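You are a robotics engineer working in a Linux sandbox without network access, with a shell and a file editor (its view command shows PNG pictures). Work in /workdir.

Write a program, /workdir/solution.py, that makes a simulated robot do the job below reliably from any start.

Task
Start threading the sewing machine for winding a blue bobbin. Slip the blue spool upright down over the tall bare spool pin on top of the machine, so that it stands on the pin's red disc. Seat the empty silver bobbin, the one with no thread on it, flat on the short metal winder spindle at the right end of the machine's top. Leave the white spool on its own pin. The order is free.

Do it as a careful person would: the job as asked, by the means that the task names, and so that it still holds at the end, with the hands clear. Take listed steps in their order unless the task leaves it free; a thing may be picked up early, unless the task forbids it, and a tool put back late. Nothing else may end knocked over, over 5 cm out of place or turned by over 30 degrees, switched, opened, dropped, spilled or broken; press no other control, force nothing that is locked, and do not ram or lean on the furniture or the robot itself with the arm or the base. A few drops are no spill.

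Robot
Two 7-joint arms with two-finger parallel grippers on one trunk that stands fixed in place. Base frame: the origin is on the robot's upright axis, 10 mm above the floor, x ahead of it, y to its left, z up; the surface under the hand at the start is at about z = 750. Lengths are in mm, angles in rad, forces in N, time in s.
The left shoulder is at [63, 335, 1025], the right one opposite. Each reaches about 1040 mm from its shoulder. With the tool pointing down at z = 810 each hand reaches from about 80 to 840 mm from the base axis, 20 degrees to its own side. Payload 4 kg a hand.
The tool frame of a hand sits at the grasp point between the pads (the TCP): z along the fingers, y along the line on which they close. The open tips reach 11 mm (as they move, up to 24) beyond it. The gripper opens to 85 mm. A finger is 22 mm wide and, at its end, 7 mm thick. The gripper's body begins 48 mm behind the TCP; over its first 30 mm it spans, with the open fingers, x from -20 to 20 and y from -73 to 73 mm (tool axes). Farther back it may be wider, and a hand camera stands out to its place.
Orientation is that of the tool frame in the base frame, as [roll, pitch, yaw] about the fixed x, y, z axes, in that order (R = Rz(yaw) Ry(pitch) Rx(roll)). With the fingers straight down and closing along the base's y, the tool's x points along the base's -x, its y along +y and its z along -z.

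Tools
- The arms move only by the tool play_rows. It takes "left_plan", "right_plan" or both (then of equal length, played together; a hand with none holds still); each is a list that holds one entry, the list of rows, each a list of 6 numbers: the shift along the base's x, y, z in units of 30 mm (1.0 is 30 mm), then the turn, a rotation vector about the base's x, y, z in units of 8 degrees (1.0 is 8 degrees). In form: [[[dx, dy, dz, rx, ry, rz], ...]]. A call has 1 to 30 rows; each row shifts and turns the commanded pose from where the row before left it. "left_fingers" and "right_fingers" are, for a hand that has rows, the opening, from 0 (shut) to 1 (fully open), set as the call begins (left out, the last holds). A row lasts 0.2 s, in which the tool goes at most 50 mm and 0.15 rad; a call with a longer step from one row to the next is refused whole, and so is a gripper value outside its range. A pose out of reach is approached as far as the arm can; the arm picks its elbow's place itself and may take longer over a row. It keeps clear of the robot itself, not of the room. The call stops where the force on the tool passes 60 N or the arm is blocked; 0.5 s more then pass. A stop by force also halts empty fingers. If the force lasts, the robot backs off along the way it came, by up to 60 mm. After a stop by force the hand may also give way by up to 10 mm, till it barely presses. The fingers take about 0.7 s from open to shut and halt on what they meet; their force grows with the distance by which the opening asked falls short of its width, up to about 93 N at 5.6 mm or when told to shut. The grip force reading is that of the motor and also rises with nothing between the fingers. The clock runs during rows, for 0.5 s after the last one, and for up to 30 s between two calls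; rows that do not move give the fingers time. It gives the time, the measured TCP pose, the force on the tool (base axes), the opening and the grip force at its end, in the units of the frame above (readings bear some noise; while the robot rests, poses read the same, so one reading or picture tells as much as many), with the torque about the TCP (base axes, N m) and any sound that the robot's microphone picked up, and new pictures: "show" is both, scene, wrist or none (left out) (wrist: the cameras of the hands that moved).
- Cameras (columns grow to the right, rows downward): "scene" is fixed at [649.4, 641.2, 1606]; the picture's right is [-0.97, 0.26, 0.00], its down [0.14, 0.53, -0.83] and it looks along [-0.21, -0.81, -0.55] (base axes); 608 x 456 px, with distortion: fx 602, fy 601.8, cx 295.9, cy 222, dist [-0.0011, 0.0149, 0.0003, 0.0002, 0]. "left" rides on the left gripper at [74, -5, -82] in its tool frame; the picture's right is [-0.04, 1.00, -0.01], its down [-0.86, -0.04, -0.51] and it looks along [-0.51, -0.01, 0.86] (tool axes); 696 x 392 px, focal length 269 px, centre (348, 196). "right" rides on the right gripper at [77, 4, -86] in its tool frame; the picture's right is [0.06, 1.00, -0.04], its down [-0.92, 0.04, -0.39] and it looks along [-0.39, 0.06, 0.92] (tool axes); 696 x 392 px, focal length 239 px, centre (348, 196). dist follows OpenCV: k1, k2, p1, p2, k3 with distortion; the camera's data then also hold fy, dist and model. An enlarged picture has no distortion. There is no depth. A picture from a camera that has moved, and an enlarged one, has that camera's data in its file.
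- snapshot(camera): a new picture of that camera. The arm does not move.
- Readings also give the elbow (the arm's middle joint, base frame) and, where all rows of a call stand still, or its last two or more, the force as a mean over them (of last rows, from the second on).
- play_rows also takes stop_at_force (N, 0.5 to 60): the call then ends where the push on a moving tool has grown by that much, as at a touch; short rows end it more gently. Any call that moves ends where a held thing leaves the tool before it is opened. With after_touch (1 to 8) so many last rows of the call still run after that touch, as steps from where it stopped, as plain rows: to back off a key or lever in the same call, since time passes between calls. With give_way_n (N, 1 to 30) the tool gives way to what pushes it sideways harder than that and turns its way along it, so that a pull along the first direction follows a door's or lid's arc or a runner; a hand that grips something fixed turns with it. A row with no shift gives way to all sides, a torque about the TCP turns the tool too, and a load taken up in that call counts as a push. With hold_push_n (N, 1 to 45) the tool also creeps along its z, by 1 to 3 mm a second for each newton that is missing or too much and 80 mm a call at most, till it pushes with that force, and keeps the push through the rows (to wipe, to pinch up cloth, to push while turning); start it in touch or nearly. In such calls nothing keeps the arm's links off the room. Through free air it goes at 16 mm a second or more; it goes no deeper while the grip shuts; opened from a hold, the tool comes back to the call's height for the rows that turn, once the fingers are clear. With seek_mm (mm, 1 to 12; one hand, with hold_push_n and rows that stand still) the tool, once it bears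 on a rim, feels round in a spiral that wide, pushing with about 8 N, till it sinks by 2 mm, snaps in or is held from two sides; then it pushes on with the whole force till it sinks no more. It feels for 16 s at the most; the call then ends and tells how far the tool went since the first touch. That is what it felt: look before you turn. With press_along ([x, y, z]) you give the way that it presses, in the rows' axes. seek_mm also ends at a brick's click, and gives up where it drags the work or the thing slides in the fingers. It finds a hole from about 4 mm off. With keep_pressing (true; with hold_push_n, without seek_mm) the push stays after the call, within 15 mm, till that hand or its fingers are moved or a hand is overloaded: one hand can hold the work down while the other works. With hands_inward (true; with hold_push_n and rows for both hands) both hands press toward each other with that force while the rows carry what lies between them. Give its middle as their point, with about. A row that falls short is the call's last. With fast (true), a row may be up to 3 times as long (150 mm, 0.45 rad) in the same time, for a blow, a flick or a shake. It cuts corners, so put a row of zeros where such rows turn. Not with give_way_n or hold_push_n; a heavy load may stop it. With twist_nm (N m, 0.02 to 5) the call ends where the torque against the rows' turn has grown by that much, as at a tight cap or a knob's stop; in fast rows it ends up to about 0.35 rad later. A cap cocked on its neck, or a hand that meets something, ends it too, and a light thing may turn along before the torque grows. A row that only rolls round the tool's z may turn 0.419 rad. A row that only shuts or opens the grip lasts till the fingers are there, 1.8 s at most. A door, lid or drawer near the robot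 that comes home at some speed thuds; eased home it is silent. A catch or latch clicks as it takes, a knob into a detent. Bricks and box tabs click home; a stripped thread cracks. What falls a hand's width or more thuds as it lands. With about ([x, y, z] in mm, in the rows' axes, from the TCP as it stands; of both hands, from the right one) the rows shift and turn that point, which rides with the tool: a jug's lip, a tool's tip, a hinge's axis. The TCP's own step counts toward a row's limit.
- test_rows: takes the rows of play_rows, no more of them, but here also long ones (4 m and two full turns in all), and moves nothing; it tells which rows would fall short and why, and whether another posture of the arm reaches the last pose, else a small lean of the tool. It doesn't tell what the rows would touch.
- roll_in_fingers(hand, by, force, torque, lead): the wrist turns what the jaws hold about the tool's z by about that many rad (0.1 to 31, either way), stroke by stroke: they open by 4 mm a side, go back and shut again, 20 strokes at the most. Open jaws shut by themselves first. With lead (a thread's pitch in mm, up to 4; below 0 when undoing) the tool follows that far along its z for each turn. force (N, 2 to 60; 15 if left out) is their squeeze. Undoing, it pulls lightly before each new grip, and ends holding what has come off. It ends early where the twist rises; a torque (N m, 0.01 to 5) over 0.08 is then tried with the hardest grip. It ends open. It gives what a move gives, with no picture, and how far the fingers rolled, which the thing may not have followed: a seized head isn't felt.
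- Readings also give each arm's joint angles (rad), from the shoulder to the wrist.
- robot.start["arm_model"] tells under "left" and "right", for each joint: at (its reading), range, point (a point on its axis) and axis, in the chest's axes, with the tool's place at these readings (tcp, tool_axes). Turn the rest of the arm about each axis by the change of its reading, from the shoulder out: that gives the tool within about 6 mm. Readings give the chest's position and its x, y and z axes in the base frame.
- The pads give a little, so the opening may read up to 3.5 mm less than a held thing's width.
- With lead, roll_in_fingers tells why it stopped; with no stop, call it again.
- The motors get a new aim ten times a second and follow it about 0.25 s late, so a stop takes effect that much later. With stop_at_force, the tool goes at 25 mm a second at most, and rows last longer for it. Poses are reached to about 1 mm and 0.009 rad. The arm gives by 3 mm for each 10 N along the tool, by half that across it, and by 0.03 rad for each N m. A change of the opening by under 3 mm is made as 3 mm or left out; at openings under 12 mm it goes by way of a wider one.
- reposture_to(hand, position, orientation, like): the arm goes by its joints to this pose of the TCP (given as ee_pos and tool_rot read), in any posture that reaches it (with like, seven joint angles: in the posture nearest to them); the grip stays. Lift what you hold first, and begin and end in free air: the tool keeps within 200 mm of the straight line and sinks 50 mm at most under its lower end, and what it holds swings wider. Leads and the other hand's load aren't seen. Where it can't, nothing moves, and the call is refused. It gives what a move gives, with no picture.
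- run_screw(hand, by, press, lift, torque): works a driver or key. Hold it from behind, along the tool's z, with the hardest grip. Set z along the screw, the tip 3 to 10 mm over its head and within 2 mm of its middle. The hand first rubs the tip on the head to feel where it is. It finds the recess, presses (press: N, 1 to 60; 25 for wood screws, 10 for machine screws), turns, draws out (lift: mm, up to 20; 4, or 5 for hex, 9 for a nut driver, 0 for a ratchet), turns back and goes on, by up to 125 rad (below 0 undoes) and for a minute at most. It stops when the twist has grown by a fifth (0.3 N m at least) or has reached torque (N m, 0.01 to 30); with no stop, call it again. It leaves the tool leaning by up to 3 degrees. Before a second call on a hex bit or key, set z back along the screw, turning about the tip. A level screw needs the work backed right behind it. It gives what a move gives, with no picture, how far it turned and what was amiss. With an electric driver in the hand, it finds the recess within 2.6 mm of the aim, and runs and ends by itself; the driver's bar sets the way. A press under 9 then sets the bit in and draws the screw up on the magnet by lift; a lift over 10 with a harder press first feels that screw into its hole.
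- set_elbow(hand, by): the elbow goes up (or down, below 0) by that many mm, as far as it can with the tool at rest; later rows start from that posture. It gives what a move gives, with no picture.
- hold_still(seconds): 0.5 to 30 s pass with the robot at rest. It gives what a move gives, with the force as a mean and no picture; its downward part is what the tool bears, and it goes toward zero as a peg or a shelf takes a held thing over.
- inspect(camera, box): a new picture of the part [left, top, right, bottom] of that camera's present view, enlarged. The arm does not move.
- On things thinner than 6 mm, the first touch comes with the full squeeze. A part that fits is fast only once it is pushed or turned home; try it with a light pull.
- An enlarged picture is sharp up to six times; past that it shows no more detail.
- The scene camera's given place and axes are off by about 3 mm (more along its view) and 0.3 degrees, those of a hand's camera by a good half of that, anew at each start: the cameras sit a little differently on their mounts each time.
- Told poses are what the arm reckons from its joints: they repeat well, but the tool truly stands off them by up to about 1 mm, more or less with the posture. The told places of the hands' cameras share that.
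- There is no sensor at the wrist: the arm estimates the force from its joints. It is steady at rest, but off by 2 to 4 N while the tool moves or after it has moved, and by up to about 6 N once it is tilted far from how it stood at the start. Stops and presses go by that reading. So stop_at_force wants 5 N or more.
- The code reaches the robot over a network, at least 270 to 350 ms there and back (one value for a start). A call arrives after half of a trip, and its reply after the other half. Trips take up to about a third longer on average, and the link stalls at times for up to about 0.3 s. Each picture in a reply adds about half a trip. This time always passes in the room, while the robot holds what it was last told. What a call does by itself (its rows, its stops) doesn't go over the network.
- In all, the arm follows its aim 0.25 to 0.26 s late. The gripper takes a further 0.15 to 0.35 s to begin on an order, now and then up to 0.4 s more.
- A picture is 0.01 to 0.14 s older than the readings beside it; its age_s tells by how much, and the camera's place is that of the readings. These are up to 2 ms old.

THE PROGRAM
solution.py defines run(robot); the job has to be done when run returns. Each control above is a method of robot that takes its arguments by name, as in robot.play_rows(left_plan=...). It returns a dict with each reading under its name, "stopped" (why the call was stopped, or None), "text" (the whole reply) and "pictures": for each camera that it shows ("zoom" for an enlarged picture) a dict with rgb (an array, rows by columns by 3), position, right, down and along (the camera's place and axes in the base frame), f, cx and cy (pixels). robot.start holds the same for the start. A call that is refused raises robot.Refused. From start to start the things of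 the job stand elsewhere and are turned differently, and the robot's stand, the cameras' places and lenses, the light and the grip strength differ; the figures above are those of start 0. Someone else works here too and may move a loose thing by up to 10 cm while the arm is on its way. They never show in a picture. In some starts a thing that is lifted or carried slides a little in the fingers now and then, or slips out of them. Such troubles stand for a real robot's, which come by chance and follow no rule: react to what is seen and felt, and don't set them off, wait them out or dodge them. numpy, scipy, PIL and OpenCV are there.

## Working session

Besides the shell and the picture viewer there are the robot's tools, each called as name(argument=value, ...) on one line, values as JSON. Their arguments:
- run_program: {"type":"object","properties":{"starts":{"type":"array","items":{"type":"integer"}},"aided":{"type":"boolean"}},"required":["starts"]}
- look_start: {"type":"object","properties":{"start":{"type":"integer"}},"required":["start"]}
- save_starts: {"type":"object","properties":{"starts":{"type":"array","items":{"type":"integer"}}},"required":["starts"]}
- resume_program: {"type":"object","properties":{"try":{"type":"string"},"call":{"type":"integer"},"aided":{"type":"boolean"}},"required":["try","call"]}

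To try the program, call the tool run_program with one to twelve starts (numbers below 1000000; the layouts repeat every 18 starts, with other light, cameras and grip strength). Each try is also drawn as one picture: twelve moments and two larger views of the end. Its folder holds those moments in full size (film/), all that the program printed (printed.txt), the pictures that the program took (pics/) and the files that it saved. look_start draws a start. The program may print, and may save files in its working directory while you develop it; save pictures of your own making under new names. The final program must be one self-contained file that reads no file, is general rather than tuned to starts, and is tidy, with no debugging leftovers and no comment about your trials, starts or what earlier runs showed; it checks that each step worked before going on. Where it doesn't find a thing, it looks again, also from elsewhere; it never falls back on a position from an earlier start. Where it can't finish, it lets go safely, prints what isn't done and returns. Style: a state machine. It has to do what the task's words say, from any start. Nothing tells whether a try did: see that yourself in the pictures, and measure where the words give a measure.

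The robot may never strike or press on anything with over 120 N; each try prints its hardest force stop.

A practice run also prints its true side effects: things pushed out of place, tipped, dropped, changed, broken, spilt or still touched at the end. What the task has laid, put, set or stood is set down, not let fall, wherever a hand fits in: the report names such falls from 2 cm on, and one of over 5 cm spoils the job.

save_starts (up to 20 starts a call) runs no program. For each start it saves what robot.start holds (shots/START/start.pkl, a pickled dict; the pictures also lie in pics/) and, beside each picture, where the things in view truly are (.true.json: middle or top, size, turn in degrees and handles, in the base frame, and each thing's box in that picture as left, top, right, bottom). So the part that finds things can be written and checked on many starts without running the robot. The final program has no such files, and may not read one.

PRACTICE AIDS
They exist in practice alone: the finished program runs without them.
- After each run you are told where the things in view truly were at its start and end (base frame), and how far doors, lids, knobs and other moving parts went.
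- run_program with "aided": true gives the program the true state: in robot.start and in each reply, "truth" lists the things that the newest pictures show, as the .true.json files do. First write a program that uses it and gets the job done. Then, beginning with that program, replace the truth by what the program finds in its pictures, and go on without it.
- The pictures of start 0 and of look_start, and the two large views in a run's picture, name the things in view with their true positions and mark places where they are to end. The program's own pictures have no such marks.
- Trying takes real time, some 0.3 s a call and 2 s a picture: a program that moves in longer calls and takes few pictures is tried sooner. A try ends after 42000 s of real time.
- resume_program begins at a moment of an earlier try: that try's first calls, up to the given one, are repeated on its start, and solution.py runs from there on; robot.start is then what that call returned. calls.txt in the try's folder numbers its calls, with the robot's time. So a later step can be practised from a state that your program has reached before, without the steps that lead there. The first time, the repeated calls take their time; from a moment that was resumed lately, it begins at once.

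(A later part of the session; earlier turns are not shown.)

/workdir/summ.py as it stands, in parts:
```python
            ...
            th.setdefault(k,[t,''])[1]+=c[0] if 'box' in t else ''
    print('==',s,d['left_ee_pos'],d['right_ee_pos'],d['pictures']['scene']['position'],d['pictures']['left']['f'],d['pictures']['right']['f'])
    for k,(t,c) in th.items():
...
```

View /tmp/m_scene0.png

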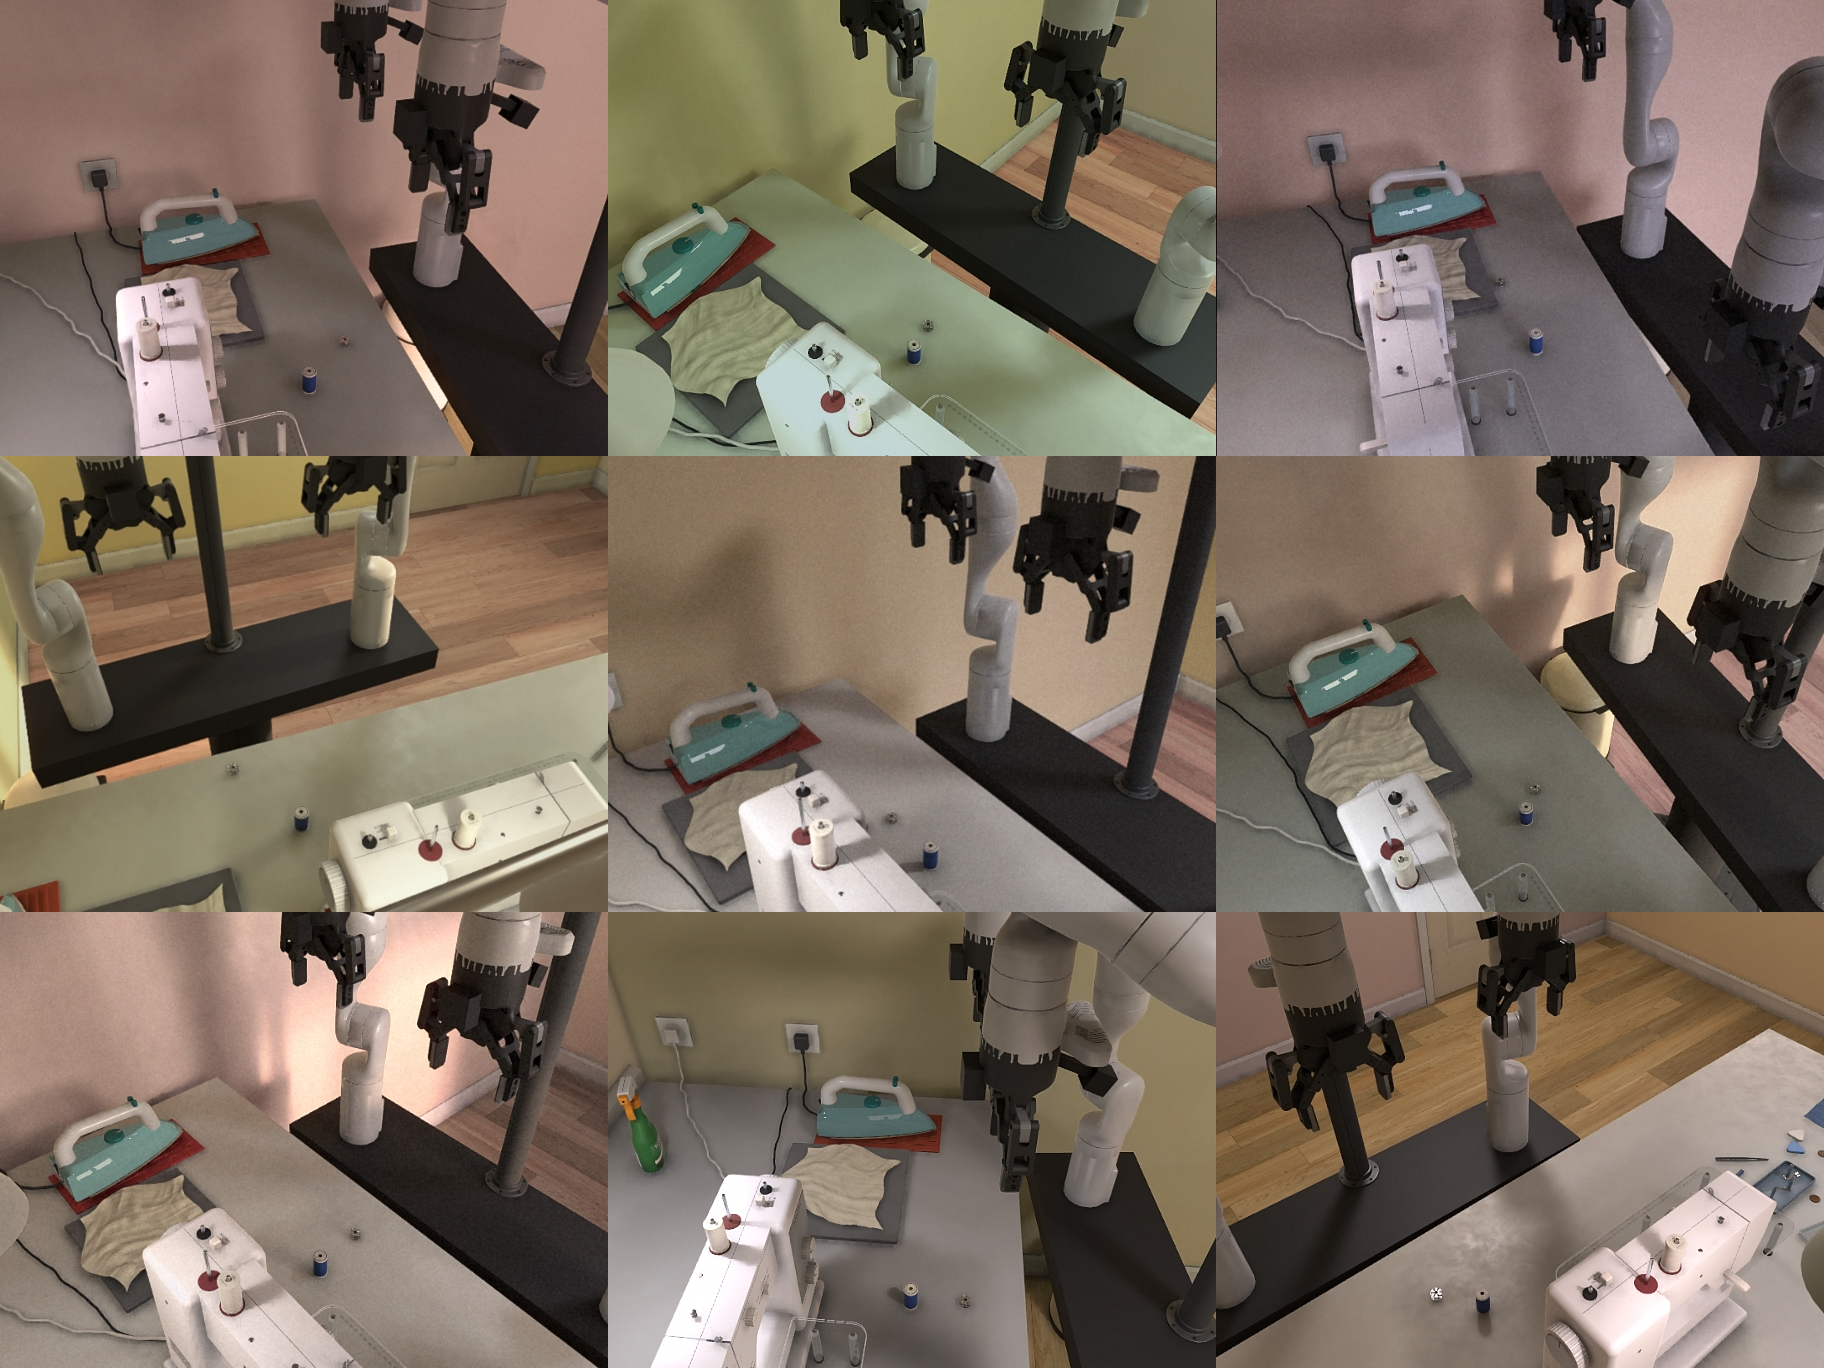

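View /tmp/m_right0.png

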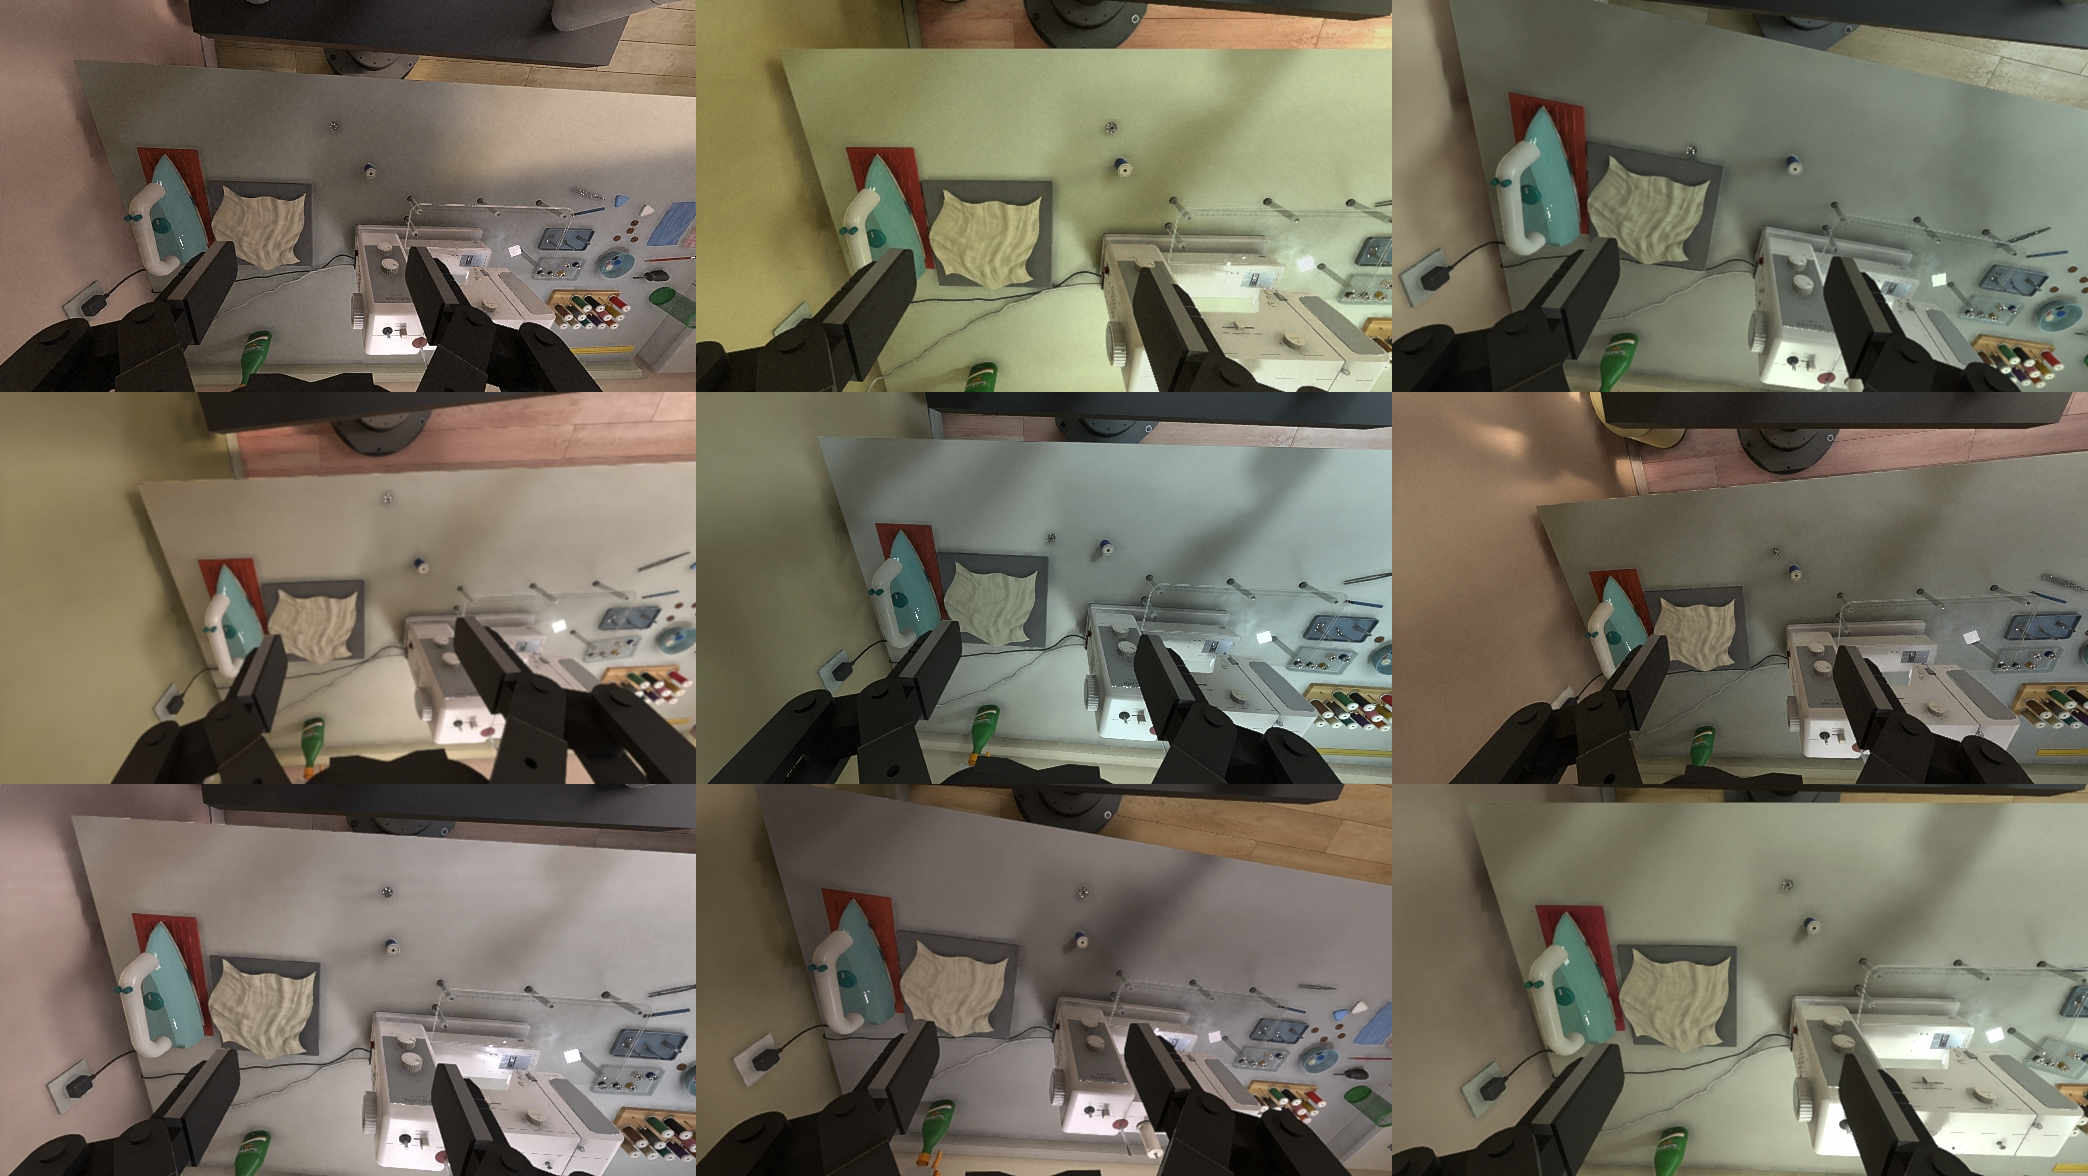

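View /tmp/m_scene1.png

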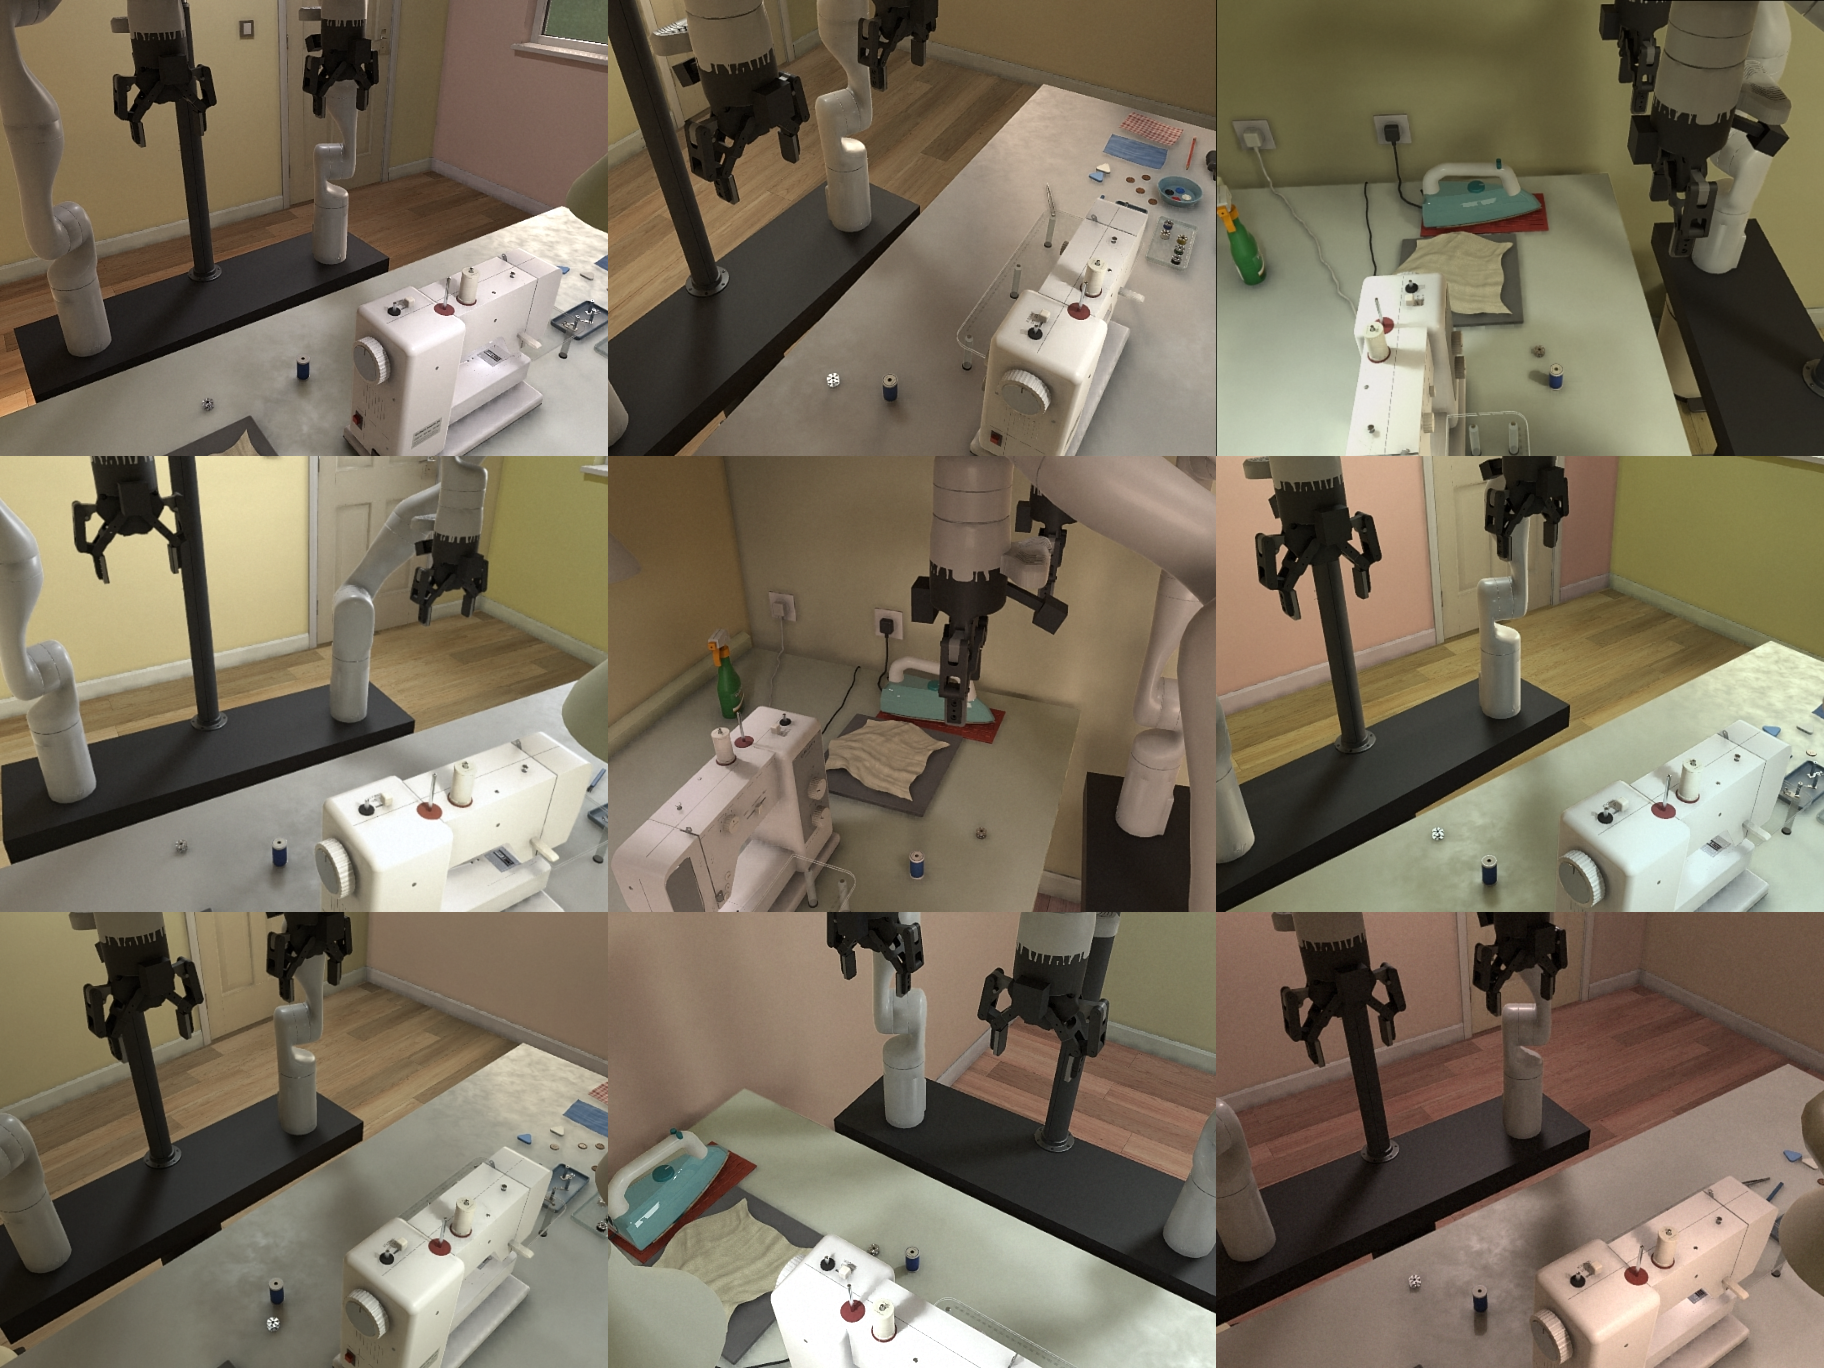

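View /tmp/m_right1.png

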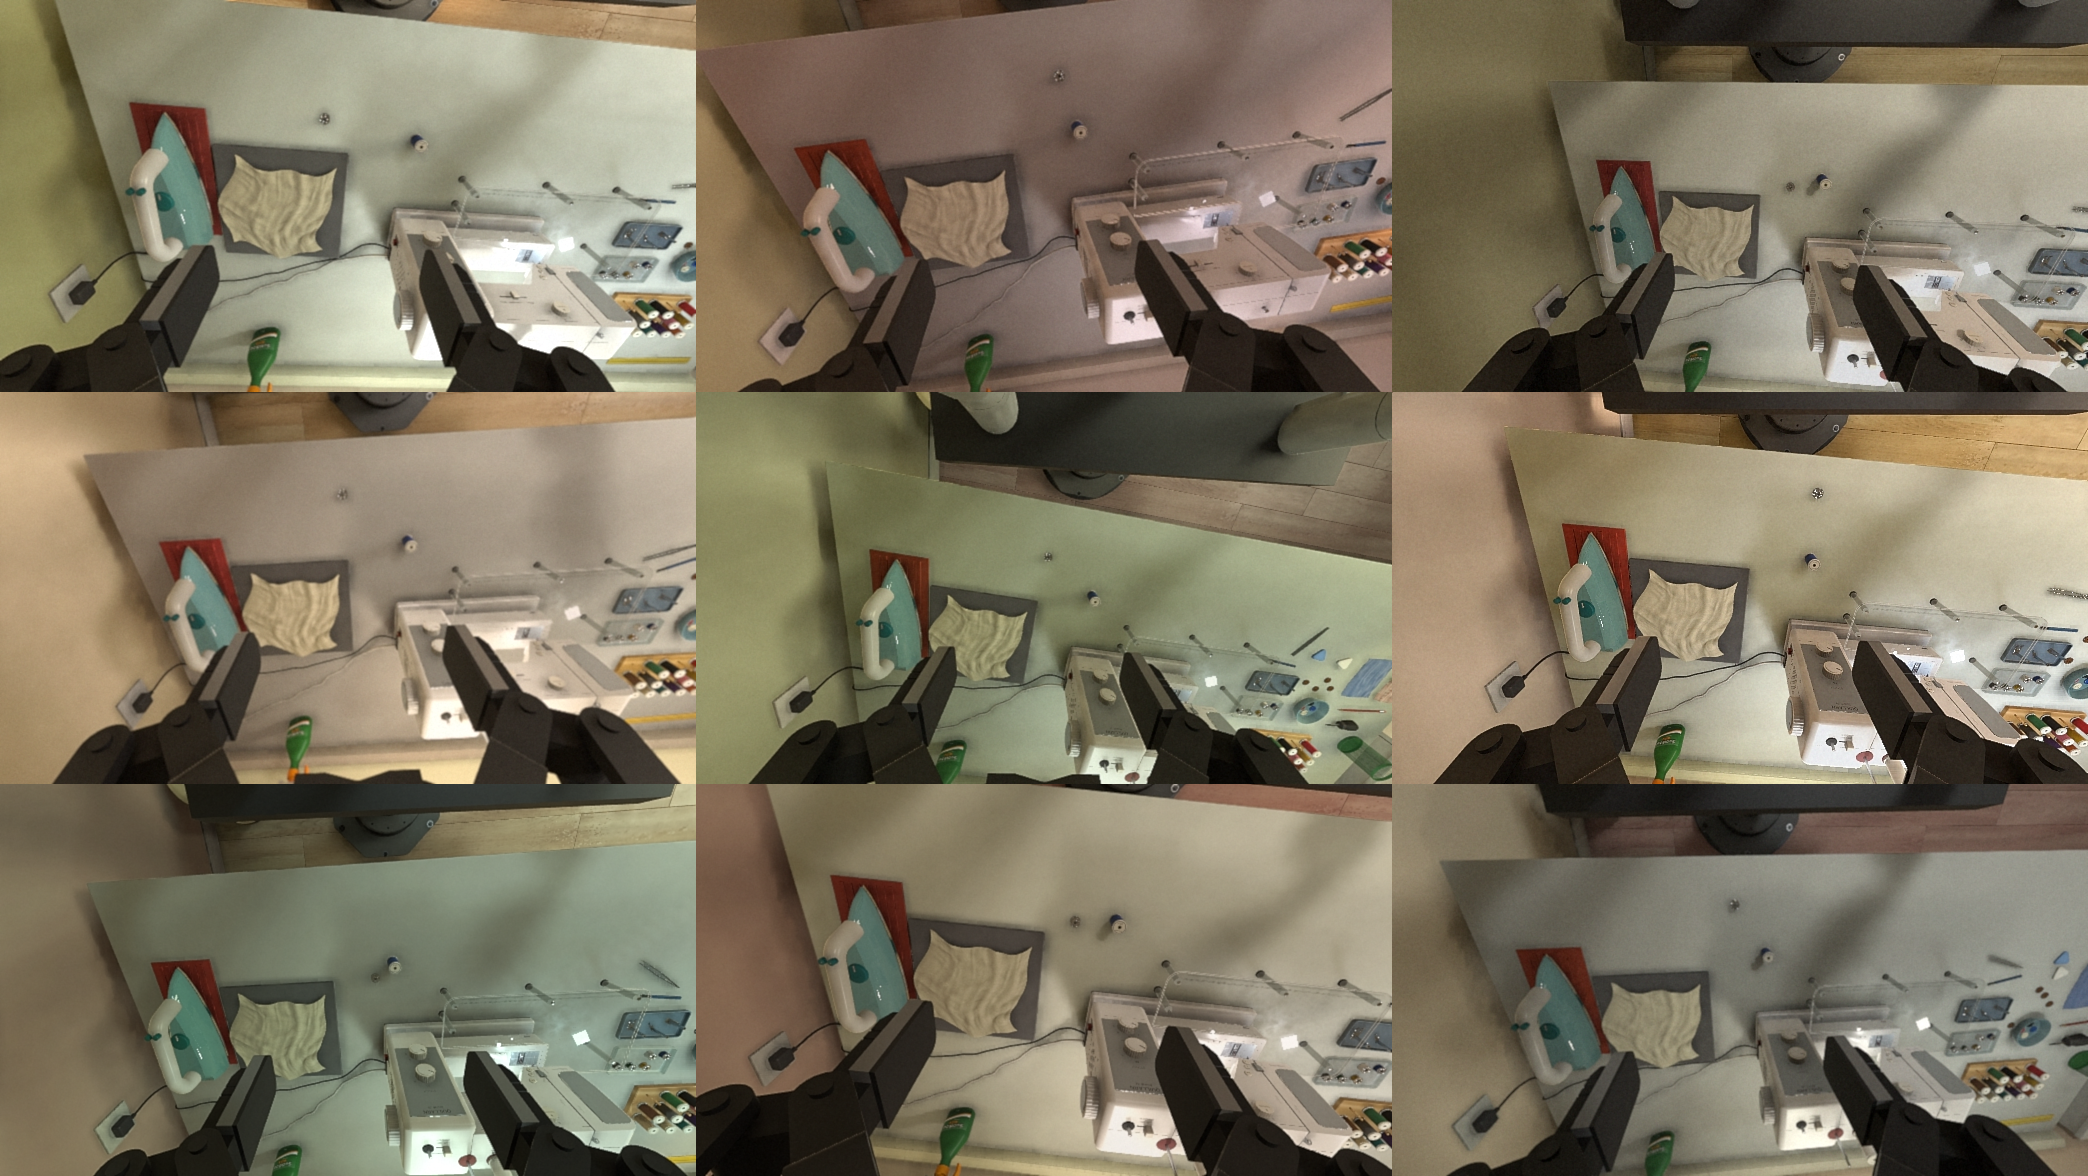

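```bash
mkdir -p /workdir/dev; cd /workdir; cat > dev/base.py <<'E'
import numpy as np, cv2, pickle, json, time
from scipy.spatial.transform import Rotation as Rot
from scipy.optimize import least_squares

def tool_frame(azimuth, tilt, camera_up=True):
    a, t = np.radians(azimuth), np.radians(tilt)
    h = np.array([np.cos(a), np.sin(a), 0.0]); up = np.array([0, 0, 1.0])
    z = h*np.sin(t) - up*np.cos(t)
    x = (h*np.cos(t) + up*np.sin(t)) * (1 if camera_up else -1)
    return np.column_stack([x, np.cross(z, x), z])

class Chain:
    def __init__(s, m, chest):
        s.at=np.array(m['at']); s.rng=np.array(m['range']); s.pt=np.array(m['point'])+chest
        s.ax=np.array(m['axis']); s.ax/=np.linalg.norm(s.ax,axis=1)[:,None]
        s.tcp=np.array(m['tcp'])+chest; s.R=np.array(m['tool_axes']).T
    def fk(s,q):
        R=np.eye(3); t=np.zeros(3); P=[];A=[]
        Rs=Rot.from_rotvec(s.ax*(np.array(q)-s.at)[:,None]).as_matrix()
        for i in range(7):
            P.append(R@s.pt[i]+t); A.append(R@s.ax[i])
            t=t+R@(s.pt[i]-Rs[i]@s.pt[i]); R=R@Rs[i]
        return R@s.tcp+t, R@s.R, np.array(P), np.array(A)
    def ik(s,p,R,q0):
        def f(q):
            a,B,P,_=s.fk(q)
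            return np.r_[a-p,200*Rot.from_matrix(B@R.T).as_rotvec(),0.5*q[2],0.05*(q-q0)]
        r=least_squares(f,np.clip(q0,s.rng[:,0]+.06,s.rng[:,1]-.06),bounds=(s.rng[:,0]+.05,s.rng[:,1]-.05))
        return r.x,np.linalg.norm(r.fun[:6])

class Dev:
    def __init__(s, robot):
        s.r=robot; s.last=robot.start; s.n=0
    def pose(s,h):
        return np.array(s.last[h+'_ee_pos']), Rot.from_euler('xyz',s.last[h+'_tool_rot']).as_matrix()
    def rows(s,h,p,R=None,step=40,turn=0.13):
        p0,R0=s.pose(h)
        d=np.array(p,float)-p0; w=np.zeros(3) if R is None else Rot.from_matrix(R@R0.T).as_rotvec()
        n=int(max(1,np.ceil(np.linalg.norm(d)/step),np.ceil(np.linalg.norm(w)/turn)))
        return [list(map(float,np.r_[d/n/30,np.degrees(w)/n/8]))]*n
    def move(s,h,p,R=None,step=40,fingers=None,still=0,**kw):
        rows=s.rows(h,p,R,step)+[[0.]*6]*still
        if fingers is not None: kw[h+'_fingers']=fingers/85
        for i in range(0,len(rows),30):
            s.last=s.r.play_rows(**{h+'_plan':[rows[i:i+30]]},**kw)
            if s.last['stopped']: break
        s.rep(h,p,R)
        return s.last
    def rep(s,h,p=None,R=None):
        p1,R1=s.pose(h); L=s.last
        print(f"t={L['clock']} {h} at {p1} err {None if p is None else np.round(p1-p,1)} rerr {None if R is None else np.round(np.degrees(Rot.from_matrix(R@R1.T).as_rotvec()),2)} F {L[h+'_force']} M {L[h+'_moment']} open {L[h+'_opening']} ff {L[h+'_finger_force']} q {L[h+'_joint angles']} stop {L['stopped']}")
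    def grip(s,h,mm,n=1):
        s.last=s.r.play_rows(**{h+'_plan':[[[0.]*6]*n],h+'_fingers':mm/85}); s.rep(h)
    def repost(s,h,p,R,like=None):
        kw={} if like is None else dict(like=[float(v) for v in like])
        s.last=s.r.reposture_to(hand=h,position=[float(v) for v in p],orientation=[float(v) for v in Rot.from_matrix(R).as_euler('xyz')],**kw); s.rep(h,p,R)
    def save(s,name,pic,rep):
        s.n+=1
        cv2.imwrite(f'x{s.n:02d}_{name}.png',pic['rgb'][:,:,::-1])
        pickle.dump((pic,{k:v for k,v in rep.items() if k!='pictures'},{k:v for k,v in s.last.items() if k!='pictures'}),open(f'x{s.n:02d}_{name}.pkl','wb'))
    def snap(s,cam,name):
        r=s.r.snapshot(camera=cam); pic=r['pictures'][cam]; s.save(name,pic,r); return pic
    def zoom(s,cam,pic,P,half_mm,name):
        d=np.array(P,float)-pic['position']; z=d@pic['along']
        u=pic['cx']+pic['f']*(d@pic['right'])/z; v=pic['cy']+pic['f']*(d@pic['down'])/z; h=half_mm*pic['f']/z
        H,W=pic['rgb'].shape[:2]
        box=[int(max(0,u-h)),int(max(0,v-h)),int(min(W,u+h)),int(min(H,v+h))]
        try: r=s.r.inspect(camera=cam,box=box)
        except s.r.Refused as e: print('refused',box,e); return
        z=r['pictures']['zoom']; s.save(name,z,r); print(name,box,{k:(v if k!='rgb' else v.shape) for k,v in z.items()}); return z
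def truth(start):
    T={}
    for t in start['truth']:
        n=t['name']
        if n=='thread spool' and t['centre'][2]>1000: n='white'
        T[n]=np.array(t.get('centre',t.get('top')),float)
    return T
E
cat > /tmp/k.py <<'E'
import sys; sys.path.insert(0,'/workdir/dev')
from base import *
np.set_printoptions(precision=2,suppress=True)
d=pickle.load(open('/workdir/shots/0/start.pkl','rb'))
c=Chain(d['arm_model']['right'],np.array(d['chest position']))
for p in [(686,15,1150),(702,151,1160),(754,44,1160)]:
  for az in [30,45,60,90]:
    for t in [35,45,55]:
        q,e=c.ik(np.array(p),tool_frame(az,t),np.array([.5,.6,0,1,0,1,0.]))
        print(p,az,t,q,round(e,1))
c=Chain(d['arm_model']['left'],np.array(d['chest position']))
for p in [(540,90,1130)]:
  for az in [-30,0]:
    for t in [45,63]:
        q,e=c.ik(np.array(p),tool_frame(az,t,False),c.at)
        print(p,az,t,q,round(e,1))
    for t in [90,100,115]:
        q,e=c.ik(np.array(p),tool_frame(az,t,True),np.array([.5,.6,0,2,0,-1,0.]))
        print(p,az,t,q,round(e,1))
E
python3 /tmp/k.py
```

```text
(686, 15, 1150) 30 35 [ 0.49  0.56 -0.    0.94 -0.02  1.03  0.03] 0.0
(686, 15, 1150) 30 45 [ 0.49  0.45 -0.    1.23 -0.04  0.68  0.05] 0.0
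(686, 15, 1150) 30 55 [ 0.49  0.39 -0.    1.46 -0.08  0.33  0.1 ] 0.0
(686, 15, 1150) 45 35 [ 0.41  0.59 -0.    0.89 -0.24  1.1   0.42] 0.0
(686, 15, 1150) 45 45 [ 0.38  0.48 -0.    1.18 -0.4   0.78  0.59] 0.0
(686, 15, 1150) 45 55 [ 0.35  0.42 -0.01  1.41 -0.75  0.52  0.94] 0.0
(686, 15, 1150) 60 35 [ 0.34  0.66 -0.    0.76 -0.4   1.26  0.74] 0.0
(686, 15, 1150) 60 45 [ 0.29  0.57 -0.01  1.04 -0.61  1.    0.95] 0.0
(686, 15, 1150) 60 55 [ 0.24  0.51 -0.01  1.26 -0.92  0.83  1.26] 0.0
(686, 15, 1150) 90 35 [ 0.32  1.03  1.78  0.08 -2.36  1.87  1.07] 8.6
(686, 15, 1150) 90 45 [ 0.2   0.94 -0.01  0.33 -0.76  1.65  1.22] 0.0
(686, 15, 1150) 90 55 [ 0.14  0.86 -0.01  0.62 -0.94  1.5   1.41] 0.0
(702, 151, 1160) 30 35 [ 0.72  0.98  1.    0.08 -0.89  1.5  -0.1 ] 1.2
(702, 151, 1160) 30 45 [ 0.69  0.71  0.    0.76  0.14  0.9  -0.2 ] 0.0
(702, 151, 1160) 30 55 [ 0.7   0.6   0.    1.08  0.28  0.53 -0.34] 0.0
(702, 151, 1160) 45 35 [ 0.65  0.98  1.13  0.08 -1.21  1.51  0.19] 1.5
(702, 151, 1160) 45 45 [ 0.59  0.71 -0.    0.75 -0.17  0.91  0.25] 0.0
(702, 151, 1160) 45 55 [ 0.57  0.61 -0.01  1.07 -0.33  0.54  0.41] 0.0
(702, 151, 1160) 60 35 [ 0.6   1.02  1.78  0.08 -2.03  1.56  0.45] 8.7
(702, 151, 1160) 60 45 [ 0.5   0.79 -0.01  0.6  -0.42  1.09  0.62] 0.0
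(702, 151, 1160) 60 55 [ 0.46  0.68 -0.01  0.94 -0.69  0.78  0.89] 0.0
(702, 151, 1160) 90 35 [ 0.5   1.06  1.93  0.08 -2.46  1.63  0.94] 40.5
(702, 151, 1160) 90 45 [ 0.45  1.09  1.9   0.08 -2.59  1.6   0.97] 23.6
(702, 151, 1160) 90 55 [ 0.4   1.13  1.75  0.08 -2.61  1.57  1.03] 7.8
(754, 44, 1160) 30 35 [ 0.48  0.85 -0.    0.35 -0.02  1.33  0.04] 0.0
(754, 44, 1160) 30 45 [ 0.48  0.65 -0.    0.85 -0.04  0.85  0.06] 0.0
(754, 44, 1160) 30 55 [ 0.48  0.56 -0.    1.15 -0.08  0.47  0.1 ] 0.0
(754, 44, 1160) 45 35 [ 0.41  0.93 -0.    0.18 -0.21  1.45  0.34] 0.0
(754, 44, 1160) 45 45 [ 0.38  0.69 -0.    0.78 -0.34  0.95  0.5 ] 0.0
(754, 44, 1160) 45 55 [ 0.36  0.6  -0.01  1.08 -0.6   0.63  0.76] 0.0
(754, 44, 1160) 60 35 [ 0.41  1.02  1.79  0.08 -2.13  1.61  0.6 ] 9.3
(754, 44, 1160) 60 45 [ 0.3   0.81 -0.01  0.55 -0.53  1.2   0.79] 0.0
(754, 44, 1160) 60 55 [ 0.26  0.71 -0.01  0.89 -0.79  0.93  1.07] 0.0
(754, 44, 1160) 90 35 [ 0.33  1.06  1.94  0.08 -2.52  1.68  1.07] 46.2
(754, 44, 1160) 90 45 [ 0.28  1.1   1.92  0.08 -2.67  1.66  1.09] 32.3
(754, 44, 1160) 90 55 [ 0.23  1.15  1.88  0.08 -2.8   1.64  1.12] 19.3
(540, 90, 1130) -30 45 [-0.61  0.16 -1.16  1.81  0.25  0.49  3.  ] 0.0
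(540, 90, 1130) -30 63 [ 0.4   0.   -0.    2.16  0.78 -0.16  2.42] 0.0
(540, 90, 1130) -30 90 [-0.39  0.52 -1.01  2.48 -0.04 -1.22  0.44] 0.1
(540, 90, 1130) -30 100 [-0.47  1.23 -1.49  2.48  0.05 -1.49  1.24] 11.4
(540, 90, 1130) -30 115 [-0.13  1.02 -0.74  2.46  0.46 -1.99  0.71] 0.0
(540, 90, 1130) 0 45 [ 0.74  0.13 -0.    1.74  0.74  0.78  1.99] 0.0
(540, 90, 1130) 0 63 [ 0.86  0.12 -0.01  2.02  1.48  0.75  1.21] 0.0
(540, 90, 1130) 0 90 [ 0.95  0.39 -0.    2.31 -1.   -1.32  0.37] 0.0
(540, 90, 1130) 0 100 [ 0.94  0.56 -0.    2.35 -0.92 -1.6   0.19] 0.0
(540, 90, 1130) 0 115 [ 0.88  0.81  0.01  2.31 -0.87 -1.99  0.01] 0.0
```

```bash
cd /workdir; cat > dev/e1.py <<'E'

def run(robot):
    np.set_printoptions(precision=2,suppress=True)
    D=Dev(robot); T=truth(robot.start); print(T)
    S=robot.start
    cr=Chain(S['arm_model']['right'],np.array(S['chest position']))
    sp,bo,pin,wi=T['thread spool'],T['empty bobbin'],T['right spool pin'],T['bobbin winder']
    sc=S['pictures']['scene']
    D.zoom('scene',sc,np.array(S['left_ee_pos'])+[0,0,100],150,'hand')
    print(robot.test_rows(right_plan=[[[5,0,0,0,0,0],[10,0,0,0,0,0]]]))
    R=tool_frame(90,40); p=np.array([430,-100,1180.])
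    q,e=cr.ik(p,R,np.array([.2,.3,0,1.5,-.5,1,1.])); print(q,e)
    D.repost('right',p,R,q)
    print(D.last['text']); print(D.last.keys())
    D.snap('right','high'); D.snap('scene','high')
    R=tool_frame(50,45)
    D.move('right',pin+[0,0,130],R)
    D.move('left',pin+[-130,70,75],tool_frame(-25,50,False))
    pic=D.snap('right','pin'); D.zoom('right',pic,pin+[0,0,30],45,'pinz')
    pic=D.snap('left','pin'); D.zoom('left',pic,pin+[0,0,40],55,'pinz');D.zoom('left',pic,wi+[0,0,10],35,'wiz')
    pic=D.snap('scene','pin'); D.zoom('scene',pic,D.pose('right')[0]+[-40,-40,60],150,'hand')
    D.move('right',wi+[0,0,130],R)
    D.move('right',wi+[0,0,60],R)
    pic=D.snap('right','wi'); D.zoom('right',pic,wi+[0,0,5],40,'wiz')
    D.move('right',[430,-100,1130],tool_frame(90,42))
    D.move('right',sp+[0,0,70],tool_frame(90,42))
    pic=D.snap('right','sp'); D.zoom('right',pic,sp+[0,0,24],25,'spz')
    D.move('right',bo+[0,0,100],tool_frame(140,42))
    D.move('right',bo+[0,0,50],tool_frame(140,42))
    pic=D.snap('right','bo'); D.zoom('right',pic,bo+[0,0,6],20,'boz')
    D.move('right',bo+[60,-50,35],tool_frame(140,42))
    pic=D.snap('right','bo'); D.zoom('right',pic,bo+[0,0,0],20,'boz')
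    pic=D.snap('scene','bo'); D.zoom('scene',pic,bo,20,'boz');D.zoom('scene',pic,sp,35,'spz')
E
cat dev/base.py dev/e1.py > solution.py
```

```text
(no output)
```

run_program(starts=[0], aided=true)

```text
start 0: the program ran to its end; ended at 36 s after 32 calls; force stops 0; side effects: none; picture: runs/002_start0/film.png
truly, at the start (base frame, mm): thread spool middle [433.0, -71.0, 774.0], turned -89.0 degrees; right spool pin top [686.0, 15.0, 1042.0], turned -89.0 degrees; empty bobbin middle [333.0, -164.0, 756.0], turned -82.0 degrees; bobbin winder top [653.0, -51.0, 1044.0], turned -89.0 degrees; thread tension dial middle [619.0, 149.0, 1013.0], turned to -0.0 degrees (shut -90.0, open 90.0); take-up lever middle [642.0, 203.0, 1036.0], slid to 0.0 (shut -1.0, open 51.0); speed slider middle [621.0, 86.0, 985.0], slid to 20.0 (shut 0.0, open 40.0); spool thread middle [661.0, 154.0, 1028.0]; thread spool middle [686.0, 61.0, 1066.0], turned -89.0 degrees; bobbin winder spindle middle [653.0, -51.0, 1046.0], turned to 0.0 degrees (shut 0.0, open 360.0); bobbin winder switch middle [653.0, -23.0, 1049.0], slid to 0.0 (shut 0.0, open 10.0); handwheel middle [667.0, -102.0, 985.0], turned to 0.0 degrees (shut 0.0, open 360.0); stitch pattern dial middle [596.0, -33.0, 935.0], turned to -60.0 degrees (shut -60.0, open 60.0)
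truly, at the end (base frame, mm): thread spool middle [433.0, -71.0, 774.0], turned -89.0 degrees; right spool pin top [686.0, 15.0, 1042.0], turned -89.0 degrees; empty bobbin middle [333.0, -164.0, 756.0], turned -82.0 degrees; bobbin winder top [653.0, -51.0, 1044.0], turned -89.0 degrees; thread tension dial middle [619.0, 149.0, 1013.0], turned to -0.0 degrees (shut -90.0, open 90.0); thread spool middle [686.0, 61.0, 1066.0], turned -89.0 degrees; speed slider middle [621.0, 86.0, 985.0], slid to 20.0 (shut 0.0, open 40.0); spool thread middle [661.0, 154.0, 1028.0]; bobbin winder switch middle [653.0, -23.0, 1049.0], slid to 0.0 (shut 0.0, open 10.0); take-up lever middle [642.0, 203.0, 1036.0], slid to 0.0 (shut -1.0, open 51.0); bobbin winder spindle middle [653.0, -51.0, 1046.0], turned to 0.0 degrees (shut 0.0, open 360.0); stitch pattern dial middle [596.0, -33.0, 935.0], turned to -60.0 degrees (shut -60.0, open 60.0); sewing machine middle [666.0, 90.0, 923.0], turned -89.0 degrees; wool pressing mat middle [614.0, -345.0, 756.0], turned -89.0 degrees; calico square middle [625.0, -353.0, 764.0], its own corners [[504.0, -230.0, 762.0], [495.0, -440.0, 762.0], [710.0, -457.0, 766.0], [724.0, -253.0, 762.0]], 100% lying open; stitch length dial middle [596.0, -33.0, 871.0], turned to -50.0 degrees (shut -100.0, open 100.0)
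truly, parts that move: thread tension dial turns from -90 (shut) to 90 (open) degrees: -0 at the start, -0 to -0 on the way, -0 at the end; take-up lever slides from -1 (shut) to 51 (open) mm: 0 at the start, 0 to 0 on the way, 0 at the end; speed slider slides from 0 (shut) to 40 (open) mm: 20 at the start, 20 to 20 on the way, 20 at the end; bobbin winder spindle turns from 0 (shut) to 360 (open) degrees: 0 at the start, 0 to 0 on the way, 0 at the end; bobbin winder switch slides from 0 (shut) to 10 (open) mm: 0 at the start, 0 to 0 on the way, 0 at the end; handwheel turns from 0 (shut) to 360 (open) degrees: 0 at the start, 0 to 0 on the way, 0 at the end; stitch pattern dial turns from -60 (shut) to 60 (open) degrees: -60 at the start, -60 to -60 on the way, -60 at the end; stitch length dial turns from -100 (shut) to 100 (open) degrees: -50 at the start, -50 to -50 on the way, -50 at the end
 'down': array([-0.57, -0.73, -0.37]), 'along': array([ 0.28,  0.25, -0.93]), 'f': 781.1, 'cx': 423.1, 'cy': -94.7, 'age_s': 0.129, 'rgb': (392, 696, 3)}
t=22.7 right at [ 430.2 -100.  1130.7] err [0.2 0.  0.7] rerr [ 0.12  0.24 -0.2 ] F [-2.4, 1.4, -0.7] M [0.0, -0.4, -0.01] open 85.0 ff 0.0 q [-0.044, 0.162, -0.122, 1.665, -0.737, 1.326, 1.689] stop None
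t=25.2 right at [433.7 -70.7 843.3] err [ 0.7  0.3 -0.7] rerr [-0.23 -0.24 -0.23] F [-0.9, 1.7, 0.1] M [-0.23, -0.44, 0.22] open 85.0 ff 0.0 q [-0.019, 0.661, -0.213, 2.08, -1.168, 0.658, 2.471] stop None
spz [283, 240, 362, 319] {'position': array([437.8, -70.6, 959.9]), 'right': array([1.  , 0.02, 0.07]), 'down': array([ 0.04, -0.94, -0.33]), 'along': array([ 0.06,  0.33, -0.94]), 'f': 1186.5, 'cx': 474.5, 'cy': -218.3, 'age_s': 0.107, 'rgb': (392, 696, 3)}
t=28.6 right at [ 333.4 -164.3  856.2] err [ 0.4 -0.3  0.2] rerr [-0.03  0.4   0.45] F [-2.0, 1.0, 0.5] M [0.16, -0.42, 0.13] open 85.0 ff 0.1 q [-0.03, 0.682, -0.145, 1.902, -0.463, 1.14, 2.651] stop None
t=29.9 right at [ 332.4 -163.6  805.5] err [-0.6  0.4 -0.5] rerr [-0.09 -0.07 -0.01] F [-2.3, 0.3, 0.4] M [0.16, -0.47, 0.21] open 85.0 ff 0.0 q [-0.033, 0.805, -0.157, 1.908, -0.461, 1.031, 2.698] stop None
boz [291, 249, 355, 313] {'position': array([ 334.3, -160.3,  922.2]), 'right': array([0.63, 0.77, 0.07]), 'down': array([ 0.75, -0.58, -0.33]), 'along': array([-0.21,  0.26, -0.94]), 'f': 1464.6, 'cx': 501.1, 'cy': -324.6, 'age_s': 0.121, 'rgb': (392, 696, 3)}
t=32.5 right at [ 393.  -214.7  791.3] err [ 0.  -0.7  0.3] rerr [-0.09  0.   -0.03] F [-4.6, 1.3, 1.3] M [-0.04, -0.65, 0.08] open 85.0 ff 0.1 q [-0.093, 0.897, -0.084, 1.695, -0.4, 1.185, 2.738] stop None
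boz [300, 134, 357, 191] {'position': array([ 394.7, -211. ,  907.9]), 'right': array([0.63, 0.77, 0.07]), 'down': array([ 0.75, -0.58, -0.33]), 'along': array([-0.21,  0.26, -0.94]), 'f': 1644.5, 'cx': 482.1, 'cy': 426.4, 'age_s': 0.131, 'rgb': (392, 696, 3)}
boz [335, 329, 356, 350] {'position': array([ 649.4,  641.2, 1606. ]), 'right': array([-0.97,  0.26,  0.  ]), 'down': array([ 0.14,  0.53, -0.83]), 'along': array([-0.21, -0.81, -0.55]), 'f': 9334.2, 'cx': -464.7, 'cy': -1595.0, 'age_s': 0.133, 'rgb': (454, 608, 3)}
spz [290, 359, 329, 398] {'position': array([ 649.4,  641.2, 1606. ]), 'right': array([-0.97,  0.26,  0.  ]), 'down': array([ 0.14,  0.53, -0.83]), 'along': array([-0.21, -0.81, -0.55]), 'f': 7020.5, 'cx': 145.5, 'cy': -1598.2, 'age_s': 0.118, 'rgb': (454, 608, 3)}
```

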